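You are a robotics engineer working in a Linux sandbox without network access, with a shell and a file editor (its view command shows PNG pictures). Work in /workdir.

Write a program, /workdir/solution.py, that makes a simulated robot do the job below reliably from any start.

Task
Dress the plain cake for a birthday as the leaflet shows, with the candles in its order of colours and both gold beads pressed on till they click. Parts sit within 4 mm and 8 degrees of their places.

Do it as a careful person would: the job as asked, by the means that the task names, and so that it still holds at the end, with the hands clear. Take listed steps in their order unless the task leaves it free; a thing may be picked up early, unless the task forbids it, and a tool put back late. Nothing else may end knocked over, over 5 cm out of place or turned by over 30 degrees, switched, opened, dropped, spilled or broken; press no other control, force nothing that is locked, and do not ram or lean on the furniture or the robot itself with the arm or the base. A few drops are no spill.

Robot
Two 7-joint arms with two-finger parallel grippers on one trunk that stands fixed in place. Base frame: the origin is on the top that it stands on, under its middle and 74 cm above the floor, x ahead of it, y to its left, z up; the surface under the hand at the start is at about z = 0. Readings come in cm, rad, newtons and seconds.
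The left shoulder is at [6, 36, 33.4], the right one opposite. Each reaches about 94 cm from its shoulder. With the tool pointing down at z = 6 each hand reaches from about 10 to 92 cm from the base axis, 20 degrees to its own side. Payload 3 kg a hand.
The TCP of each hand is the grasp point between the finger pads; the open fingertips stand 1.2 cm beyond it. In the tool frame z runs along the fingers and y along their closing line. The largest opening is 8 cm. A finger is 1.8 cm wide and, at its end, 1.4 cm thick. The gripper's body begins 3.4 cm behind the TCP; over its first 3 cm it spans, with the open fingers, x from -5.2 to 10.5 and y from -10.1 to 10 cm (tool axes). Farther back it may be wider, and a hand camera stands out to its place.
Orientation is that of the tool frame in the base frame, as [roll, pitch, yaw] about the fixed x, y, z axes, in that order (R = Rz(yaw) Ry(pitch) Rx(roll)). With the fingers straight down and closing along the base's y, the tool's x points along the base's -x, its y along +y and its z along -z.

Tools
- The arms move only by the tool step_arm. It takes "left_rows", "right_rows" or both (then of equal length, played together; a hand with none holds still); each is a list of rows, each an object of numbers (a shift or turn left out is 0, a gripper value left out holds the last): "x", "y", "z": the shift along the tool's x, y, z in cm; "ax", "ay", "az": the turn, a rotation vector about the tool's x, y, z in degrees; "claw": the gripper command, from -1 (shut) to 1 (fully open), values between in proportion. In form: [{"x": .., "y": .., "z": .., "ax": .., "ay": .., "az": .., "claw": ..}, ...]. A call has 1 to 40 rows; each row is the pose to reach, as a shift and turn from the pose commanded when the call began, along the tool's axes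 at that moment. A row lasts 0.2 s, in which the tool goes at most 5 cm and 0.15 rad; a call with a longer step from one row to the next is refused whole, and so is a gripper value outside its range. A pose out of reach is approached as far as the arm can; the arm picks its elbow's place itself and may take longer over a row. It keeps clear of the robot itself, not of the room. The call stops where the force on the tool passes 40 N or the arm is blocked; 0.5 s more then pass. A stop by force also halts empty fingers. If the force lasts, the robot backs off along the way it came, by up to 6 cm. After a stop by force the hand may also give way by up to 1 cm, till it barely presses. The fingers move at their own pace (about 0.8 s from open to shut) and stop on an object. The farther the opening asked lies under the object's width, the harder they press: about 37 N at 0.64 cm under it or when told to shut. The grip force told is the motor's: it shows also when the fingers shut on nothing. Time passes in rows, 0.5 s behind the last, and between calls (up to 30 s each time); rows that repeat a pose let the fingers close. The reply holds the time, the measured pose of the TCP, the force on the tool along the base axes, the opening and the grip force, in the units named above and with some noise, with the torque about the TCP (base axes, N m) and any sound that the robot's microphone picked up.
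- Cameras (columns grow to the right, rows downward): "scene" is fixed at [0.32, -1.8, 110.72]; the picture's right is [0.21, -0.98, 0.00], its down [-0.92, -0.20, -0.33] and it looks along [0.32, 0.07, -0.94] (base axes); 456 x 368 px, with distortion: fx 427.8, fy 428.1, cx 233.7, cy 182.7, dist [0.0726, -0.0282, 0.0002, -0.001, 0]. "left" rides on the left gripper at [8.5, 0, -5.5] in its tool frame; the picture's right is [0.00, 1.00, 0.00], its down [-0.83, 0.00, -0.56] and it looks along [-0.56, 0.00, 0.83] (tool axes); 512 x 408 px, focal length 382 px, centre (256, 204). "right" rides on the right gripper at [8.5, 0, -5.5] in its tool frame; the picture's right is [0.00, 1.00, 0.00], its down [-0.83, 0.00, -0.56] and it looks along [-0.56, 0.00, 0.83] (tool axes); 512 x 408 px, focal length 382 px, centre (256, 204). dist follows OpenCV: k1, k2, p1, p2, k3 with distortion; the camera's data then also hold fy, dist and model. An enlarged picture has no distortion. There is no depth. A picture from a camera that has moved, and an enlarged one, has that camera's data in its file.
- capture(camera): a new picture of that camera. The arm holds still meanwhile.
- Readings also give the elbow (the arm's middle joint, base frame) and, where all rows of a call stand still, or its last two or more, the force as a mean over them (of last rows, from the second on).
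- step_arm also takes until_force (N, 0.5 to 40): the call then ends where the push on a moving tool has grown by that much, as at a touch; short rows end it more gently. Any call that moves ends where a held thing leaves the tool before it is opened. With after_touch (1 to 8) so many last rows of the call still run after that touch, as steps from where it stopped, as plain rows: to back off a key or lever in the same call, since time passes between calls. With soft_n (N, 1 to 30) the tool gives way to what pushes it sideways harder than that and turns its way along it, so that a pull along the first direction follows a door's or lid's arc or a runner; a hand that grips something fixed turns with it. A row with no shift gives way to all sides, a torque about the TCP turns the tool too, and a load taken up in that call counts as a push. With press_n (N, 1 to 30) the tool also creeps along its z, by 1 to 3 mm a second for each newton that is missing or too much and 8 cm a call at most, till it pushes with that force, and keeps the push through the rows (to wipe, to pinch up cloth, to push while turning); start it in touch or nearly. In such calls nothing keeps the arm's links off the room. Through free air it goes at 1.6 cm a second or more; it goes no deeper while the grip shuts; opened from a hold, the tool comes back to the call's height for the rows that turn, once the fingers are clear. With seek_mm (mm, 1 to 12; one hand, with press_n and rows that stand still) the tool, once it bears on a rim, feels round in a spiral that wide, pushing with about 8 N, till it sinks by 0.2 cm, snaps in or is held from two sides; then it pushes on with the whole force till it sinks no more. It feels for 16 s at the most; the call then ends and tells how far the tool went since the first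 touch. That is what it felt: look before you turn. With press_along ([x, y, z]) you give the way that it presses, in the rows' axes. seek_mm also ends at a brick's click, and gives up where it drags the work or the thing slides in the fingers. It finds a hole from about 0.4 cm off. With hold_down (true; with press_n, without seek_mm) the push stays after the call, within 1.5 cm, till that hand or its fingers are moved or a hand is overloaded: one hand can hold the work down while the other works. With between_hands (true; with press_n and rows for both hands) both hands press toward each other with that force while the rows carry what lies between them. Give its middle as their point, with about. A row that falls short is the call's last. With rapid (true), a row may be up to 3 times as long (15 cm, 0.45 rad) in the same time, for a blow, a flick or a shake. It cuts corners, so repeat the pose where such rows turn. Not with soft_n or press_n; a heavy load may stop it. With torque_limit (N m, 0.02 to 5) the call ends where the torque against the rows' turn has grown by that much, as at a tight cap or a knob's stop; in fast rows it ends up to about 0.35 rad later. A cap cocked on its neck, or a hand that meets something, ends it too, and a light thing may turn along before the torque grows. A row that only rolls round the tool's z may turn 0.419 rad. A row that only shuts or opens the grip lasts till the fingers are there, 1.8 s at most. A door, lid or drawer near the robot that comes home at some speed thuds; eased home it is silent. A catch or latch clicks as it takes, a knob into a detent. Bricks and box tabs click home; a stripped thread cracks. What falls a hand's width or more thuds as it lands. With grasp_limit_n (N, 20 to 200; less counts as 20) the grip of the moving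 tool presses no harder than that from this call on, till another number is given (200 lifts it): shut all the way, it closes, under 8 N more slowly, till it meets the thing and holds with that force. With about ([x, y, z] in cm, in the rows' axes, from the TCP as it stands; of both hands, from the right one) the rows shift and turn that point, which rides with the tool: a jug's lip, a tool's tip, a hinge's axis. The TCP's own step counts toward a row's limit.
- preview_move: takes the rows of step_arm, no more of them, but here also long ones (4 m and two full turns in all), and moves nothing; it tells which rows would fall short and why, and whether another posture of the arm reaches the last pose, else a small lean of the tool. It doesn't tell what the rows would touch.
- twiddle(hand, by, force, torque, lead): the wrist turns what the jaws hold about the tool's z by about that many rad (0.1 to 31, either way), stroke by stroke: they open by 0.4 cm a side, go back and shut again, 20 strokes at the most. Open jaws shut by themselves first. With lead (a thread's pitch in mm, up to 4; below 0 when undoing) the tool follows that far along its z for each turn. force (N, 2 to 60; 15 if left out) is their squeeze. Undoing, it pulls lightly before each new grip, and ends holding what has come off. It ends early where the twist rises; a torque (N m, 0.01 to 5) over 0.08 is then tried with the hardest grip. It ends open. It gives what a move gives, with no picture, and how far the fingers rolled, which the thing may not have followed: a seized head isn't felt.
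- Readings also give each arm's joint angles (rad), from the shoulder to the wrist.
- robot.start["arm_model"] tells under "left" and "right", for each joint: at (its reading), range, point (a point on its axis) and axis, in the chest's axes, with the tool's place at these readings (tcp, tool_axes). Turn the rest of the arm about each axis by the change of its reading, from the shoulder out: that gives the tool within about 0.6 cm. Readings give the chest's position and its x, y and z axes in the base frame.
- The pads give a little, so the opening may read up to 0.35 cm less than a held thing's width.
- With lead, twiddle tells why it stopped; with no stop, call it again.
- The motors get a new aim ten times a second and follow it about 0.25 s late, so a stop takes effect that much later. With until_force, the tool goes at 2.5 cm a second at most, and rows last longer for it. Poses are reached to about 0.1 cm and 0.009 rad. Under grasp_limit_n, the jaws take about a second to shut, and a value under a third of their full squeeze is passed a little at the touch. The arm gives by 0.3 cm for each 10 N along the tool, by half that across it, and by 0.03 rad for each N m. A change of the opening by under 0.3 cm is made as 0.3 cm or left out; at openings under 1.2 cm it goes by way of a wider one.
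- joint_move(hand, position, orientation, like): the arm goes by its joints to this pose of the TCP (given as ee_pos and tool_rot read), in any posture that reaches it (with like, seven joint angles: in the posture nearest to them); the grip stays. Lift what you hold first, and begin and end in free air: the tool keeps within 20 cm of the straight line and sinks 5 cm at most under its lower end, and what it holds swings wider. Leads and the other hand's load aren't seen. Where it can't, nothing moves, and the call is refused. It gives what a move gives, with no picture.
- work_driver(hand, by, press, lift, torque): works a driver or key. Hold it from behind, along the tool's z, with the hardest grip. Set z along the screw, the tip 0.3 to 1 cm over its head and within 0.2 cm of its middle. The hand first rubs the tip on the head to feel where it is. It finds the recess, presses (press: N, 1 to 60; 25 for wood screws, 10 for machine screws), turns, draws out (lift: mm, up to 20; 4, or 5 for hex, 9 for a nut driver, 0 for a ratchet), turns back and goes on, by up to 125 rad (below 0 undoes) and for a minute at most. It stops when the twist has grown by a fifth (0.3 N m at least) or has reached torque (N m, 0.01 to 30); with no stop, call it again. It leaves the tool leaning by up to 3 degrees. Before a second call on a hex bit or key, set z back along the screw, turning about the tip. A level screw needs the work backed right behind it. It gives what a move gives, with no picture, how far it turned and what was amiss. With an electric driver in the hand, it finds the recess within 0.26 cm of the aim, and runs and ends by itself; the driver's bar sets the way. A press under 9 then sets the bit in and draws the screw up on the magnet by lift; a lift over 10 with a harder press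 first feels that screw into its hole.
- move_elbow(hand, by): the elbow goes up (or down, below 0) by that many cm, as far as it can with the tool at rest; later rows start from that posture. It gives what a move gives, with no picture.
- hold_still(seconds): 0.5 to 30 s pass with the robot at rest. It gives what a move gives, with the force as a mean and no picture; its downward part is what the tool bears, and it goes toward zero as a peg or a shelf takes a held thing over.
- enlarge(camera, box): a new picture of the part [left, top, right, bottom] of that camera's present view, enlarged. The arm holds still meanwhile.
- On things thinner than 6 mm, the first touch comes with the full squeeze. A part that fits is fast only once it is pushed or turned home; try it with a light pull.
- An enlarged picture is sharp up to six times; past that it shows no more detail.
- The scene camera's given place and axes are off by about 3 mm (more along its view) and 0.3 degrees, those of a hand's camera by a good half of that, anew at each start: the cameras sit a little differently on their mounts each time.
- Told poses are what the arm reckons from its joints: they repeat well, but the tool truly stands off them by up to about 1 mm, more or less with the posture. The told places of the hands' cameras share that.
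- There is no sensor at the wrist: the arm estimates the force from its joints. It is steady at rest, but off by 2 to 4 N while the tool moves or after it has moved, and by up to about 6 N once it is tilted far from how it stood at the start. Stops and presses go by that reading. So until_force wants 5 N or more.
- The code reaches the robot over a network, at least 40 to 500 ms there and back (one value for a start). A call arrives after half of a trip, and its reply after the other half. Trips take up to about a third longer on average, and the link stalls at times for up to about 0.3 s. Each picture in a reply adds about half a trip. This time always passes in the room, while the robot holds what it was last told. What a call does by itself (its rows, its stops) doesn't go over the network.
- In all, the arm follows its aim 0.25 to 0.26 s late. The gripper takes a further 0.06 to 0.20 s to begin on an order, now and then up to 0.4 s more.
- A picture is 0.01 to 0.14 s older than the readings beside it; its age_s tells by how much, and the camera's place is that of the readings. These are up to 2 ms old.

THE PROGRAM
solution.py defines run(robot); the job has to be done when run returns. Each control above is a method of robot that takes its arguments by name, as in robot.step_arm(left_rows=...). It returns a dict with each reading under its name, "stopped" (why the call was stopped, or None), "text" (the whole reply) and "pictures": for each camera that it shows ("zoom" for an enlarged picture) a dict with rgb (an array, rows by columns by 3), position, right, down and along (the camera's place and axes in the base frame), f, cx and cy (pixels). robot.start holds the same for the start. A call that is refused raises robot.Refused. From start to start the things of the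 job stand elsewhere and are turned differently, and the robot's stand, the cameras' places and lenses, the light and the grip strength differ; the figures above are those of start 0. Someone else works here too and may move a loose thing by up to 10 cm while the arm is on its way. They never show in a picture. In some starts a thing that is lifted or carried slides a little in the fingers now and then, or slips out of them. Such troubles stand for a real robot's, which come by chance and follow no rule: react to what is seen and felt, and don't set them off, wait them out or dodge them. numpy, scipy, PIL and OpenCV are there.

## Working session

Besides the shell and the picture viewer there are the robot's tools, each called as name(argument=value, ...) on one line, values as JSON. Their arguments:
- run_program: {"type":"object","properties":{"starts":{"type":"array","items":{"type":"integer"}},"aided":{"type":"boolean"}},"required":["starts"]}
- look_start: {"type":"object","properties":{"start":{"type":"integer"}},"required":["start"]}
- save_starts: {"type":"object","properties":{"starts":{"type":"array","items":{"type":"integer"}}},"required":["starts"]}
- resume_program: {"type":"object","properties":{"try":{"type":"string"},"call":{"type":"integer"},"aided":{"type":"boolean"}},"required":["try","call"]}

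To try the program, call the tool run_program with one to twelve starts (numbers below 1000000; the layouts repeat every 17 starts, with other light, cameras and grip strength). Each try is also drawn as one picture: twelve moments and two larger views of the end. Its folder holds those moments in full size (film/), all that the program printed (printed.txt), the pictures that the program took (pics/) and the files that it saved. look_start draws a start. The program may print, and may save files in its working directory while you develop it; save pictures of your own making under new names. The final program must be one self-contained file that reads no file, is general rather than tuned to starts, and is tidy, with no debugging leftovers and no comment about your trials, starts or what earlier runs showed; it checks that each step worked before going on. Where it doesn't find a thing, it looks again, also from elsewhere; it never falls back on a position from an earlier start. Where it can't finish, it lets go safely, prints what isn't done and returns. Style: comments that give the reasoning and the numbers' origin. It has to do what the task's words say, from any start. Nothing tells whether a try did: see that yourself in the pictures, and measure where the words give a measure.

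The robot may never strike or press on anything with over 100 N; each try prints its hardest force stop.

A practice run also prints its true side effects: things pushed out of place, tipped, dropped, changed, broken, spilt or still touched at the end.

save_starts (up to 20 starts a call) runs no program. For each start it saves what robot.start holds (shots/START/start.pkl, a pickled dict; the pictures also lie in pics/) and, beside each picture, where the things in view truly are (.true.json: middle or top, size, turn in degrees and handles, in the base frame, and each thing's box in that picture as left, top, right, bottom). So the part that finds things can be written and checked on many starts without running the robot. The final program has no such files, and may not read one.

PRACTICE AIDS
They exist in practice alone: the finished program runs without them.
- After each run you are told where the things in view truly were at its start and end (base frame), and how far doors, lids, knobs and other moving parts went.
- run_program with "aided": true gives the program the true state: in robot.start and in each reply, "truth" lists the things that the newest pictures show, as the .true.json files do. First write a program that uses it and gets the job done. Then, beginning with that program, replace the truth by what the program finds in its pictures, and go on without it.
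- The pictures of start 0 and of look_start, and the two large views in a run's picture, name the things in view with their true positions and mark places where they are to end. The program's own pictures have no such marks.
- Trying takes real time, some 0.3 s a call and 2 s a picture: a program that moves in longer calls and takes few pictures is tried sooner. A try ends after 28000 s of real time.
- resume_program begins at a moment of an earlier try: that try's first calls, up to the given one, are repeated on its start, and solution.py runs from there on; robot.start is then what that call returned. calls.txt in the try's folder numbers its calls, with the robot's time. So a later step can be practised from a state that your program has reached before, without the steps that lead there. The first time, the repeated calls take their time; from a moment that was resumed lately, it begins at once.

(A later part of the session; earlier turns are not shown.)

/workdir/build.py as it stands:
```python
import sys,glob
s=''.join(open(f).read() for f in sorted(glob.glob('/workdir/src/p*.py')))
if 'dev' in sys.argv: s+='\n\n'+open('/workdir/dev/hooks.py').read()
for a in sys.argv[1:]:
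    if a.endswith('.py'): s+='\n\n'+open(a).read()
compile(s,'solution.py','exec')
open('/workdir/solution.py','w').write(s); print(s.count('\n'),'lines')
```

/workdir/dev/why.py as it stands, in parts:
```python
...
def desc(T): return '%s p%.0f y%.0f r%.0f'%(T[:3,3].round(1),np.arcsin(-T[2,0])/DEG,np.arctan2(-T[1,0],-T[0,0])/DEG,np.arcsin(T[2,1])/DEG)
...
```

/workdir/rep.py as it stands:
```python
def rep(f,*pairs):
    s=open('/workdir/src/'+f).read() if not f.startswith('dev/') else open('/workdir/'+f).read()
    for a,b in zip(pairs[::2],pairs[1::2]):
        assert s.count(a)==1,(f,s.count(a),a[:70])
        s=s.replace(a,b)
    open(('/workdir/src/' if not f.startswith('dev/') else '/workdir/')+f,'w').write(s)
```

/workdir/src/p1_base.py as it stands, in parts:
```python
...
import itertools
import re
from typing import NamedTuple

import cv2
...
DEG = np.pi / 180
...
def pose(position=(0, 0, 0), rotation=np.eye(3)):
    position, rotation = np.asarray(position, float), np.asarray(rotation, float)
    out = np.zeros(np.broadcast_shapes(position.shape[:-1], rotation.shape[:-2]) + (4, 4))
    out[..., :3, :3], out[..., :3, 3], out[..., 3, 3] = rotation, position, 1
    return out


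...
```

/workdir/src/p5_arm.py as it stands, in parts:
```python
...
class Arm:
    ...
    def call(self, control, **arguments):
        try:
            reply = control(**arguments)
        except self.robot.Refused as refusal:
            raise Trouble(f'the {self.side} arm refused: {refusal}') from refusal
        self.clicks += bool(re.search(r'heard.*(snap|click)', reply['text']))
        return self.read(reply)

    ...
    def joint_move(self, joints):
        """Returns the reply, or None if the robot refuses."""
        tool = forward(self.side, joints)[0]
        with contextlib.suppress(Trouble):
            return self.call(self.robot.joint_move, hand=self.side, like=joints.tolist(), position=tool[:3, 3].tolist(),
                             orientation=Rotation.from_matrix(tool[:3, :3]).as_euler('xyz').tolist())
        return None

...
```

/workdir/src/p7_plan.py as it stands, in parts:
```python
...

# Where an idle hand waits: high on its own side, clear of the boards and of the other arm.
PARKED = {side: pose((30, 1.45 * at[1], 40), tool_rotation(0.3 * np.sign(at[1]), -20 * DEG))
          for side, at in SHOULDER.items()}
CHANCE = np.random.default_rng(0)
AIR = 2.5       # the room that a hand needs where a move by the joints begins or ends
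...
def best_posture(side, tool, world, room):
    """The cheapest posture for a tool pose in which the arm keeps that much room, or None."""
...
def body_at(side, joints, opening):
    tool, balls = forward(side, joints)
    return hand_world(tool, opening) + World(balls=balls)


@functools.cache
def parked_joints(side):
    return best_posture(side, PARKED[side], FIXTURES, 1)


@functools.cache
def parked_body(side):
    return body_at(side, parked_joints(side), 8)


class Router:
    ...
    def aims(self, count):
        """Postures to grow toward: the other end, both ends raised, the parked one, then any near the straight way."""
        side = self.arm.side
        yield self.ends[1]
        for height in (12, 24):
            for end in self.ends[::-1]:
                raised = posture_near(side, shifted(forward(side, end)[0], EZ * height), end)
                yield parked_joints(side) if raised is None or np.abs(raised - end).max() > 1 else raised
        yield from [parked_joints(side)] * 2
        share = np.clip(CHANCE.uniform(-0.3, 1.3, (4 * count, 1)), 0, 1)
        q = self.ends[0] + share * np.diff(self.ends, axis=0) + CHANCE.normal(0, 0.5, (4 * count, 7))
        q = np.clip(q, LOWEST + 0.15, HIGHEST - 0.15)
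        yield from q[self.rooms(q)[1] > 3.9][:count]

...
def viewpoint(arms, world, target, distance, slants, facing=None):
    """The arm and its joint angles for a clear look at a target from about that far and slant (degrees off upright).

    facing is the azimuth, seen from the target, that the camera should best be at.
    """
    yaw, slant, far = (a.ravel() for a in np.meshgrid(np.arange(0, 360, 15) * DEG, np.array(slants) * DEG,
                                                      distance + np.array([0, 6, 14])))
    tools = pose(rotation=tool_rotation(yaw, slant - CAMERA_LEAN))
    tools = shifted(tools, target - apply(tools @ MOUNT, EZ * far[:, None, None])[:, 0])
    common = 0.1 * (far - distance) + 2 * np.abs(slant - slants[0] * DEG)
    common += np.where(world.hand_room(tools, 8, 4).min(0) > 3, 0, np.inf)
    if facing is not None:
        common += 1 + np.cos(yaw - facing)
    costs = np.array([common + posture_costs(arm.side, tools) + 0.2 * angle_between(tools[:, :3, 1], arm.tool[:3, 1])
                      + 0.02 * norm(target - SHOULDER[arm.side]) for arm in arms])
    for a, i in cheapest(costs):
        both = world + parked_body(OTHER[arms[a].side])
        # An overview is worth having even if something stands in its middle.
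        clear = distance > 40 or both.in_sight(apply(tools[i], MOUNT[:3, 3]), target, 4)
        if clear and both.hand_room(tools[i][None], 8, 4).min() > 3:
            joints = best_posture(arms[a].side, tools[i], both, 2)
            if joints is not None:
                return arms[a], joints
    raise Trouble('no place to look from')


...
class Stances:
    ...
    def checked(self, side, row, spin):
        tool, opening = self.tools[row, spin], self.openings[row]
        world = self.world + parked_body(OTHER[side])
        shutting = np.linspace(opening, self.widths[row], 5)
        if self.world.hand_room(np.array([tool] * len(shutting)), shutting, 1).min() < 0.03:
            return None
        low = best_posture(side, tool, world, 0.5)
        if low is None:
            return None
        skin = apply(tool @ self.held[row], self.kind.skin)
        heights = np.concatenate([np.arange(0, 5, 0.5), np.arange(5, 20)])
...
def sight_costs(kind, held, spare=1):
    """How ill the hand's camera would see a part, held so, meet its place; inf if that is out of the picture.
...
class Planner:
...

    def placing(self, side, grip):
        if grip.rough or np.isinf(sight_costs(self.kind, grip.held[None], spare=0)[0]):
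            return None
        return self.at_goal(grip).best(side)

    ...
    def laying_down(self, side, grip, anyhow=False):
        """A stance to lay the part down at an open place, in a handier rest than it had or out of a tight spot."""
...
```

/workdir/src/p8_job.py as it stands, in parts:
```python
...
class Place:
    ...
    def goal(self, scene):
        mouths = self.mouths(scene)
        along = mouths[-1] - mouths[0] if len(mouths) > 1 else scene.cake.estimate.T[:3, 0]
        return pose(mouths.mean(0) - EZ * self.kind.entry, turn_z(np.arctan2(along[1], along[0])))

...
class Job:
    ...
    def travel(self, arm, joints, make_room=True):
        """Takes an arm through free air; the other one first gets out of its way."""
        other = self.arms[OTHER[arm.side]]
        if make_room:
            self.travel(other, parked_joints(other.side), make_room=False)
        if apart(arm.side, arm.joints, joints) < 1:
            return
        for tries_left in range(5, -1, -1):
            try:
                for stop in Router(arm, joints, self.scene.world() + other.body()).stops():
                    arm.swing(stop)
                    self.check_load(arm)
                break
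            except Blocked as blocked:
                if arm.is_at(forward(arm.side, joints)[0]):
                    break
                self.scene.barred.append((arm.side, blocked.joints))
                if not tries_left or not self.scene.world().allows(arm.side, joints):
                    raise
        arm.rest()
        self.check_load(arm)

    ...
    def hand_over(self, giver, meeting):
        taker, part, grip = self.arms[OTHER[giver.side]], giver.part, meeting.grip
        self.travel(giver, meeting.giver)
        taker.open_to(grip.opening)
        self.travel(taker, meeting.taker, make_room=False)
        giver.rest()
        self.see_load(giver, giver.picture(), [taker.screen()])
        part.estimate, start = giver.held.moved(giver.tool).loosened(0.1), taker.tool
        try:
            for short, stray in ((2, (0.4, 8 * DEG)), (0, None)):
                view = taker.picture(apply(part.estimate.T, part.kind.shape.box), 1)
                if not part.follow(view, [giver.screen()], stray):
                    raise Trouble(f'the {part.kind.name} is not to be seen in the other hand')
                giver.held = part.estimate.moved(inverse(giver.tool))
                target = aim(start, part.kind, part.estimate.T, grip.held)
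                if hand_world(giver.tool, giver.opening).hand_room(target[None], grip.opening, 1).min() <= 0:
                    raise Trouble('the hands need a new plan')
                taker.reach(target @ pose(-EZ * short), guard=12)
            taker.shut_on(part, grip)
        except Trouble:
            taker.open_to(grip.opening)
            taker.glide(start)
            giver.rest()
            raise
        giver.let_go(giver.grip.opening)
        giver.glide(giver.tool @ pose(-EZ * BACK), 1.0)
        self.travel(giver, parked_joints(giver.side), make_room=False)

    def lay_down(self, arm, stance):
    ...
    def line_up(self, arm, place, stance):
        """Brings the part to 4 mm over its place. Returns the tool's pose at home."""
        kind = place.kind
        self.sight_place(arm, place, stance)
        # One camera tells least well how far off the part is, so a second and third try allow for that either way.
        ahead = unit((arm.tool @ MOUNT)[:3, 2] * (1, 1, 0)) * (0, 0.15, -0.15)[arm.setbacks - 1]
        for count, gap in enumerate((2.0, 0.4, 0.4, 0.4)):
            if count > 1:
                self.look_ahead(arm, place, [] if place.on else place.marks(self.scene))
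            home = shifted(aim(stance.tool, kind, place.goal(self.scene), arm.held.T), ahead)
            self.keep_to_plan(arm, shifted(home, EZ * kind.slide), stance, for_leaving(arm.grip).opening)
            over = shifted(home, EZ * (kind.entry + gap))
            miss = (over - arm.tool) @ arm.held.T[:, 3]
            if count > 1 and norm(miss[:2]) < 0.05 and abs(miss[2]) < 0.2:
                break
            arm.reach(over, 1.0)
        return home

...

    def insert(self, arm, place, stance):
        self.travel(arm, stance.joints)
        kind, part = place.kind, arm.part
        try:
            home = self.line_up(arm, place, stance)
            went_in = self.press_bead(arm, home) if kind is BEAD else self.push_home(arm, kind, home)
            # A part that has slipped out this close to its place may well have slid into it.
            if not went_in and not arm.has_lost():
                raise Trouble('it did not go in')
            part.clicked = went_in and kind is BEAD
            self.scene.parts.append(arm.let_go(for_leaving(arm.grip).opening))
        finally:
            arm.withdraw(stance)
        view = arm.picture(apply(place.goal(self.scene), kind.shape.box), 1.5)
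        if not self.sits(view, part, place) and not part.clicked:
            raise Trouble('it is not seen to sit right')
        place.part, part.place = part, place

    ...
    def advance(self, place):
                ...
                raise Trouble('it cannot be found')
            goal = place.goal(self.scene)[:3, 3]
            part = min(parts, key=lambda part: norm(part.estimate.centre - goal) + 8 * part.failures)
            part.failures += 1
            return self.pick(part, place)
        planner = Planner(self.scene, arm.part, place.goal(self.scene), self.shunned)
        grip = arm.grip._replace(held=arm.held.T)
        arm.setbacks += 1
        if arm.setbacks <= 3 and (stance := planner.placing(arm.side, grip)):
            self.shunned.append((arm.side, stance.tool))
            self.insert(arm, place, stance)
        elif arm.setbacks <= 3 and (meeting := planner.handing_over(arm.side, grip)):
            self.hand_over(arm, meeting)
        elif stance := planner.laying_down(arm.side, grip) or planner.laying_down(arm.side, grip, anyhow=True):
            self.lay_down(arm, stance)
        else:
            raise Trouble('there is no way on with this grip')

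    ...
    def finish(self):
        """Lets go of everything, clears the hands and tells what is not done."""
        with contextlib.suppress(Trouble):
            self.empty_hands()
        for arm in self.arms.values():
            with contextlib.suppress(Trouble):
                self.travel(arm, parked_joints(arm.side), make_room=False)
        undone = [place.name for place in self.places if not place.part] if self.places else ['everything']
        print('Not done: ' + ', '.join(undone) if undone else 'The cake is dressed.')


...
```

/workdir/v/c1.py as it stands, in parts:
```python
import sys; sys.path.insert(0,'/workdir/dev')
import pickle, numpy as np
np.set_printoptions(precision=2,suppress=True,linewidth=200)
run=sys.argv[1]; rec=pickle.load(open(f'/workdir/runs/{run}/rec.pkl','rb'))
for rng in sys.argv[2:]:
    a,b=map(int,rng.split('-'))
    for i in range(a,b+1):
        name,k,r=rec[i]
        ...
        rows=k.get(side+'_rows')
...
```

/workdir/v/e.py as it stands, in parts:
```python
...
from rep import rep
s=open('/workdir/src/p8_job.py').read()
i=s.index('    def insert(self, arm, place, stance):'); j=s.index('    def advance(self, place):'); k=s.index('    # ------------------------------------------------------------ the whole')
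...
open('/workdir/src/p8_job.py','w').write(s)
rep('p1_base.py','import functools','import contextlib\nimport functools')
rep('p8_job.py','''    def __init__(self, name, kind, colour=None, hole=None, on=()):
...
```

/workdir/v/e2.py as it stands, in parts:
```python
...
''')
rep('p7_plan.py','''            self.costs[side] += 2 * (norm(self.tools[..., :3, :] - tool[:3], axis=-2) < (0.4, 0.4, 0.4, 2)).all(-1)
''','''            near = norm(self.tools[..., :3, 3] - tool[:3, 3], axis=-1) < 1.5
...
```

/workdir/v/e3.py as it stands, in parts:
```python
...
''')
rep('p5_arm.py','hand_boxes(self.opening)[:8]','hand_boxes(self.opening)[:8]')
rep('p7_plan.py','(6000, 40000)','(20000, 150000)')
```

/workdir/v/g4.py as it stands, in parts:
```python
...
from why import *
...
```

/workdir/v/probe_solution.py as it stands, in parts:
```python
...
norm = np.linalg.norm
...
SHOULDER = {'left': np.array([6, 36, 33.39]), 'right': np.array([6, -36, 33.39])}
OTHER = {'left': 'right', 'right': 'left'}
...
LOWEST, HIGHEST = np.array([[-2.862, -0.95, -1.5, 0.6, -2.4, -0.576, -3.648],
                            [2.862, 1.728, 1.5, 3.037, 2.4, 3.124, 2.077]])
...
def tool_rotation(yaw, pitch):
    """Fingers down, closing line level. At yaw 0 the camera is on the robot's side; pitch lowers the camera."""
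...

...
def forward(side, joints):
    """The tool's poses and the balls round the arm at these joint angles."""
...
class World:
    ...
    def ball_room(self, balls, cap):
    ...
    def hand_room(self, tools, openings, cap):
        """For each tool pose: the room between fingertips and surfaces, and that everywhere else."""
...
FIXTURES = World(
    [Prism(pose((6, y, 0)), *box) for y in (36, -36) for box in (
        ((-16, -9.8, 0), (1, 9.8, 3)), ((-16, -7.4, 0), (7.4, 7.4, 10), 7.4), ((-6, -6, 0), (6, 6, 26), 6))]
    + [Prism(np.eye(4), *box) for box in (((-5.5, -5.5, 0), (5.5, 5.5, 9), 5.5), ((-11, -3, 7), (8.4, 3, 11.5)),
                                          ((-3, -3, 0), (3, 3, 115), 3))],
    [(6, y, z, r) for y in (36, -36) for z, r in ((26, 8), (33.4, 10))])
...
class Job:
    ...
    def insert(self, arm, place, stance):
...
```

```bash
cd /workdir; cat > v/k2.py <<'E'
import sys; sys.path.insert(0,'/workdir/dev')
from why import *
from scipy.optimize import minimize
for x,y,z in ((30,-54,40),(34,-54,41),(36,-54,42)):
    def f(r):
        q=np.array([0.8,*r]); T,b=forward('right',q)
        return 0.05*norm(T[:3,3]-(x,y,z))**2+3*(1+T[2,2])+0.5*T[2,1]**2+0.3*(q[1]+0.5)**2+0.3*(q[2]+1)**2+0.1*q[4]**2+0.1*(q[6]-0.3)**2+(np.maximum(0.35-np.minimum(q-LOWEST,HIGHEST-q),0)**2).sum()*50
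    r=minimize(f,[-0.55,-1.1,2.25,-0.5,1.5,0.3]).x; q=np.array([0.8,*r]).round(2); T,b=forward('right',q)
    print(q,desc(T),'elbow',b[2,:3].round(0),'wrist',b[6,:3].round(0),'span %.0f'%norm((b[6,:3]+b[7,:3])/2-SHOULDER['right']),'room',FIXTURES.hand_room(T[None],8,19).ravel().round(1),FIXTURES.ball_room(b,9).round(1))
E
python3 v/k2.py; python3 v/c1.py 037_start13 0-30 | cut -c1-220
```

```text
[ 0.8  -0.62 -1.03  2.16 -0.44  2.16  0.18] [ 31.1 -54.2  40. ] p-46 y-11 r-2 elbow [  1. -52.  62.] wrist [ 40. -51.  61.] span 48 room [19.  18.3] 6.0
[ 0.8  -0.61 -1.    2.12 -0.43  2.04  0.2 ] [ 34.8 -53.9  40.8] p-36 y-12 r-2 elbow [  1. -51.  62.] wrist [ 40. -51.  63.] span 49 room [19. 19.] 6.0
[ 0.8  -0.61 -0.98  2.09 -0.43  1.99  0.21] [ 36.6 -53.9  41.9] p-32 y-13 r-2 elbow [  1. -51.  62.] wrist [ 40. -51.  64.] span 50 room [19. 19.] 6.0
0 start left [] -> [51.7  26.02 36.06] [0. 0. 0.] 8.0 [ 0.1  -0.26  0.1   2.28  0.03  1.12  0.19]  ['head pan, tilt: [0.052, 1.096]']
1 step_arm left (15, {'x': 0.03, 'y': 0.05, 'z': -14.0, 'ax': 0.0, 'ay': 0.0, 'az': 0.0}, None) -> [51.68 26.01 50.07] [0.7 1.4 0.5] 8.0 [ 0.1  -0.29  0.1   1.95  0.03  1.48  0.19]  ["left joints allow a turn about the t
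2 step_arm right (15, {'x': -0.01, 'y': 0.01, 'z': -14.0, 'ax': 0.0, 'ay': 0.0, 'az': 0.0}, None) -> [ 64.54 -23.44  43.22] [-0.3  0.3  0.6] 8.0 [ 0.11  0.12  0.11  1.67 -0.01  1.36  0.22]  ["right joints allow a turn ab
3 joint_move left [30.  52.2 40. ] -> [29.97 52.21 39.98] [ 1.5  0.7 -0.1] 8.0 [-0.46 -0.63 -0.06  2.44 -0.1   1.66 -0.2 ]  ['head pan, tilt: [0.052, 1.096]']
4 joint_move right [ 30.  -52.2  40. ] -> [ 29.98 -52.2   40.01] [1.2 2.9 0.6] 8.0 [-0.46 -0.62 -0.06  2.44 -0.1   1.67 -0.19]  ['head pan, tilt: [0.052, 1.096]']
5 joint_move right [ 26. -14.  30.] -> [ 25.97 -14.02  29.99] [-0.2  0.6 -0.9] 8.0 [ 1.53 -0.72 -0.53  2.69 -0.49  1.41 -3.47]  ['head pan, tilt: [0.052, 1.096]']
6 preview_move right
7 preview_move right
8 preview_move right
9 preview_move right
10 preview_move right
11 preview_move right
12 preview_move right
13 preview_move right
14 preview_move right
15 preview_move right
16 preview_move right
17 preview_move right
18 preview_move right
19 preview_move right
20 preview_move right
21 preview_move right
22 preview_move right
23 preview_move right
24 preview_move right
25 preview_move right
26 preview_move right
27 preview_move right
28 preview_move right
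29 preview_move right
30 preview_move right
```

```bash
cd /workdir; cat > v/e40.py <<'E'
import sys; sys.path.insert(0,'/workdir')
from rep import rep
rep('p7_plan.py',
'''# Where an idle hand waits: high on its own side, clear of the boards and of the other arm.
PARKED = {side: pose((30, 1.45 * at[1], 40), tool_rotation(0.3 * np.sign(at[1]), -20 * DEG))
          for side, at in SHOULDER.items()}
''','''# The joint angles at which an idle arm waits: the hand 41 cm high on its own side, clear of the boards and of the
# other arm. The first joint turns the shoulder's bulge away from the table's middle, where the other hand may pass.
PARKED = np.array([0.8, -0.6, -1.0, 2.1, -0.45, 2.0, 0.2])
''',
'''@functools.cache
def parked_joints(side):
    return best_posture(side, PARKED[side], FIXTURES, 1)


@functools.cache
def parked_body(side):
    return body_at(side, parked_joints(side), 8)
''','''PARKED_BODY = {side: body_at(side, PARKED, 8) for side in SHOULDER}
''',
"yield parked_joints(side) if raised is None","yield PARKED if raised is None",
"yield from [parked_joints(side)] * 2","yield from [PARKED] * 2",
"world + parked_body(OTHER[arms[a].side])","world + PARKED_BODY[OTHER[arms[a].side]]",
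"self.world + parked_body(OTHER[side])","self.world + PARKED_BODY[OTHER[side]]",
'''    def placing(self, side, grip):
        if grip.rough or np.isinf(sight_costs(self.kind, grip.held[None], spare=0)[0]):
            return None
''','''    def placing(self, side, grip, anyhow=False):
        """A stance at the goal. Unless it has to be done anyhow, only in a grip that lets the camera watch it."""
        if grip.rough or not anyhow and np.isinf(sight_costs(self.kind, grip.held[None], spare=0)[0]):
            return None
''')
rep('p8_job.py',
"self.travel(other, parked_joints(other.side), make_room=False)","self.travel(other, PARKED, make_room=False)",
"self.travel(giver, parked_joints(giver.side), make_room=False)","self.travel(giver, PARKED, make_room=False)",
"self.travel(arm, parked_joints(arm.side), make_room=False)","self.travel(arm, PARKED, make_room=False)",
"(0, 0.15, -0.15)[arm.setbacks - 1]","(0, 0.15, -0.15)[(arm.setbacks - 1) % 3]",
'''        if arm.setbacks <= 3 and (stance := planner.placing(arm.side, grip)):
            self.shunned.append((arm.side, stance.tool))
            self.insert(arm, place, stance)
''','''        if arm.setbacks <= 3 and (stance := planner.placing(arm.side, grip)):
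            self.insert(arm, place, stance)
''',
'''        elif stance := planner.laying_down(arm.side, grip) or planner.laying_down(arm.side, grip, anyhow=True):
            self.lay_down(arm, stance)
''','''        elif stance := planner.laying_down(arm.side, grip):
            self.lay_down(arm, stance)
        elif arm.setbacks <= 6 and (stance := planner.placing(arm.side, grip, anyhow=True)):
            self.insert(arm, place, stance)
        elif stance := planner.laying_down(arm.side, grip, anyhow=True):
            self.lay_down(arm, stance)
''',
'''    def insert(self, arm, place, stance):
        self.travel(arm, stance.joints)
''','''    def insert(self, arm, place, stance):
        self.shunned.append((arm.side, stance.tool))
        self.travel(arm, stance.joints)
''')
rep('p5_arm.py',
'''        with contextlib.suppress(Trouble):
            return self.call(self.robot.joint_move, hand=self.side, like=joints.tolist(), position=tool[:3, 3].tolist(),
''','''        # At a pitch of 90 degrees scipy warns that roll and yaw are not unique; any such pair will do.
        with contextlib.suppress(Trouble), warnings.catch_warnings():
            warnings.simplefilter('ignore')
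            return self.call(self.robot.joint_move, hand=self.side, like=joints.tolist(), position=tool[:3, 3].tolist(),
''')
rep('p1_base.py','import re\n','import re\nimport warnings\n')
E
python3 v/e40.py; grep -n "parked_\|PARKED" src/*.py dev/hooks.py; cat dev/hooks.py
```

```text
src/p7_plan.py:5:PARKED = np.array([0.8, -0.6, -1.0, 2.1, -0.45, 2.0, 0.2])
src/p7_plan.py:42:PARKED_BODY = {side: body_at(side, PARKED, 8) for side in SHOULDER}
src/p7_plan.py:84:                yield PARKED if raised is None or np.abs(raised - end).max() > 1 else raised
src/p7_plan.py:85:        yield from [PARKED] * 2
src/p7_plan.py:132:        both = world + PARKED_BODY[OTHER[arms[a].side]]
src/p7_plan.py:204:        world = self.world + PARKED_BODY[OTHER[side]]
src/p8_job.py:65:            self.travel(other, PARKED, make_room=False)
src/p8_job.py:350:        self.travel(giver, PARKED, make_room=False)
src/p8_job.py:574:                self.travel(arm, PARKED, make_room=False)
# ---- DEV HOOKS
import time as _time, pickle as _pickle, traceback as _tb, sys as _sys
np.set_printoptions(precision=2, suppress=True, linewidth=200)
class _D: t=0; n=0; rec=[]; f=None; depth=0; truth=[]; quiet=False
def _log(*a):
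    if _D.f is None: _D.f=open('log.txt','w')
    print('%4d %5.0f %4.0f'%(_D.n,_D.t,_time.process_time()),' '*_D.depth+' '.join(str(x) for x in a),file=_D.f,flush=True)
class _Rec:
    def __init__(s,robot):
        s.robot,s.Refused,s.start=robot,robot.Refused,robot.start
        _D.rec.append(('start',{},robot.start))
    def __getattr__(s,name):
        def call(**k):
            _D.n+=1
            try: r=getattr(s.robot,name)(**k)
            except s.Refused as e:
                _D.rec.append((name,k,str(e))); _log('REFUSED',name,e); raise
            _D.t=r.get('time',_D.t)
            if r.get('truth'): _D.truth=r['truth']
            if r.get('stopped'): _log('STOPPED',name,r['stopped'])
            for l in r['text'].split('\n'):
                if 'heard' in l: _log('HEARD',l)
            _D.rec.append((name,k,{**r,'pictures':{c:{**p,'rgb':None} for c,p in r.get('pictures',{}).items()}}))
            return r
        return call
def _est(e): return '%s t%.0f s%.2f e%.1f'%(e.centre,angle_between(e.T[:3,2],EZ)/DEG,e.support,e.evidence)
def _err(e):
    c=[t for t in _D.truth if 'centre' in t]
    if not c: return ''
    t=min(c,key=lambda t:norm(np.array(t['centre'])-e.centre)); d=e.centre-t['centre']
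    return 'err %s t%s'%(d,t.get('tilt')) if norm(d)<3 else 'err ?'
def _wrap(cls,name,before=None,after=None):
    f=getattr(cls,name)
    def g(*a,**k):
        if before: _log(name,before(*a,**k)); _D.depth+=1
        try: r=f(*a,**k)
        except Trouble as e:
            if not getattr(e,'logged',0): _log('TROUBLE in',name,e); e.logged=1
            raise
        finally:
            if before: _D.depth-=1
        if after: _log(name,'->',after(r,*a,**k))
        return r
    setattr(cls,name,g)
def _tilt(T): return '%s p%.0f y%.0f'%(T[:3,3].round(1),angle_between(T[:3,2],-EZ)/DEG,np.arctan2(-T[1,0],-T[0,0])/DEG)
_wrap(Job,'fill',lambda s,p:'===== '+p.name)
_wrap(Job,'find_leaflet',lambda s:'',lambda r,s:(r,_est(s.scene.leaflet)))
_wrap(Job,'survey',lambda s:'',lambda r,s:(_est(s.scene.cake.estimate),len(s.scene.boards),[p.colour for p in s.scene.parts]))
_wrap(Job,'examine',None,lambda r,s,arm,spot,k,c:'%s %s %s'%(c,spot,[_est(p.estimate) for p in s.scene.parts[-1:] if norm((p.estimate.centre-spot)[:2])<3]))
_wrap(Job,'study',lambda s,p:p.kind.name+' '+_est(p.estimate),lambda r,s,p:_est(p.estimate)+' '+_err(p.estimate))
_wrap(Job,'inspect',lambda s:'')
_wrap(Job,'pick',lambda s,p,pl:p.kind.name)
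_wrap(Job,'go_look',None,lambda r,*a,**k:r.side+' '+_tilt(r.tool))
_wrap(Job,'see_load',None,lambda r,s,arm,*a:'%s s%.2f d%s a%.1f %s'%(r,arm.held.support,arm.held.centre-apply(arm.grip.held,arm.held.shape.centre),angle_between(arm.held.T[:3,2],arm.grip.held[:3,2])/DEG,_err(arm.held.moved(arm.tool))))
_wrap(Job,'hand_over',lambda s,g,m:g.side)
_wrap(Job,'lay_down',lambda s,a,st:a.side+' '+_tilt(st.tool))
_wrap(Job,'insert',lambda s,a,p,st:a.side+' '+_tilt(st.tool))
_wrap(Job,'press_bead',None,lambda r,s,arm,home:(r,arm.tool[2,3]-home[2,3]))
_wrap(Job,'push_home',None,lambda r,s,arm,k,home:(r,(arm.tool-home)[:3,3],arm.force))
_wrap(Job,'sits',None,lambda r,s,v,p,pl:(pl.name,r,_est(p.estimate),p.estimate.centre-apply(pl.goal(s.scene),p.kind.shape.centre),_err(p.estimate)))
_wrap(Planner,'picking',None,lambda r,s:r and '%s %s held %s a%.0f rise %s'%(r[0],_tilt(r[2].tool),r[1].held[:3,3],angle_between(r[1].held[:3,2],-EZ)/DEG,r[2].away))
_wrap(Arm,'shut_on',None,lambda r,s,p,g:'%.2f of %.2f'%(s.opening,g.width))
_follow=Thing.follow
def _f(s,view,*a,**k):
    c=s.estimate.centre; r=_follow(s,view,*a,**k)
    _log('follow',getattr(getattr(s,'kind',0),'name','cake'),r,'d',s.estimate.centre-c,_est(s.estimate),_err(s.estimate) if hasattr(s,'kind') else ''); return r
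Thing.follow=_f
_run=run
def run(robot):
    try: (globals().get('probe') or _run)(_Rec(robot))
    except Exception: _log(_tb.format_exc()); print(_tb.format_exc()[-500:])
    finally:
        _log('END')
        if not _D.quiet: _pickle.dump(_D.rec,open('rec.pkl','wb'))
```

```bash
cd /workdir; timeout 500 python3 v/g4.py 2>&1 | cut -c1-200 | tail -20; python3 build.py dev
```

```text
left [  9.6 -23.6   1.7] p34 y-138 r0 [0.4  1.68 1.75] [0. 0. 0. 0.] None None
left [  9.3 -23.3   1.7] p32 y-139 r0 [0.43 2.05 1.74] [0. 0. 0. 0.] None None
left [  8.4 -23.4   1.9] p34 y-136 r2 [1.11 2.53 1.68] [0. 0. 0. 0.] (5.5, array([0.31, 1.62, 5.5 ])) True
left [  8.9 -23.    1.8] p30 y-137 r-1 [0.37 2.54 1.78] [0. 0. 0. 0.] None None
left [  8.6 -23.2   1.7] p33 y-136 r-1 [0.72 2.59 1.54] [0. 0. 0. 0.] None None
left [  8.6 -23.1   1.7] p32 y-137 r-0 [0.6  2.64 1.58] [0. 0. 0. 0.] None None
left [  8.6 -23.5   1.7] p34 y-138 r1 [0.98 2.34 1.46] [0. 0. 0. 0.] (5.5, array([0.34, 1.61, 5.5 ])) True
draw 14.7s
left [  9.  -23.2   1.8] p33 y-138 r-0 [0.57 2.3  1.74] [0. 0. 0. 0.] None None
left [  9.3 -23.5   1.7] p34 y-138 r-0 [0.53 1.87 1.66] [0. 0. 0. 0.] None None
left [  8.7 -23.2   1.7] p32 y-135 r0 [0.54 2.55 1.64] [0. 0. 0. 0.] None None
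left [  8.8 -23.    1.7] p30 y-138 r-0 [0.43 2.59 1.69] [0. 0. 0. 0.] None None
left [  9.  -22.7   1.6] p26 y-137 r-0 [-0.05  2.7   1.83] [0. 0. 0. 0.] None None
left [  8.3 -23.4   1.7] p34 y-137 r1 [1.03 2.64 1.44] [0. 0. 0. 0.] (5.5, array([0.3 , 1.62, 5.5 ])) True
left [ 12.5 -25.2   2. ] p36 y-87 r-2 [ 1.21 -2.26  1.61] [0. 0. 0. 0.] None None
right [  9.  -22.7   1.6] p26 y-137 r-0 [-0.05  2.7   1.83] [0. 0. 0. 0.] None None
draw 14.2s
left [  9.1 -23.4   1.8] p34 y-139 r-0 [0.64 2.16 1.74] [0. 0. 0. 0.] None None
left [  9.7 -23.6   1.7] p34 y-142 r-0 [0.45 1.62 1.73] [0. 0. 0. 0.] None None
left [ 12.4 -24.8   1.7] p33 y-88 r0 [ 0.57 -2.25  1.6 ] [0. 0. 0. 0.] None None
2540 lines
```

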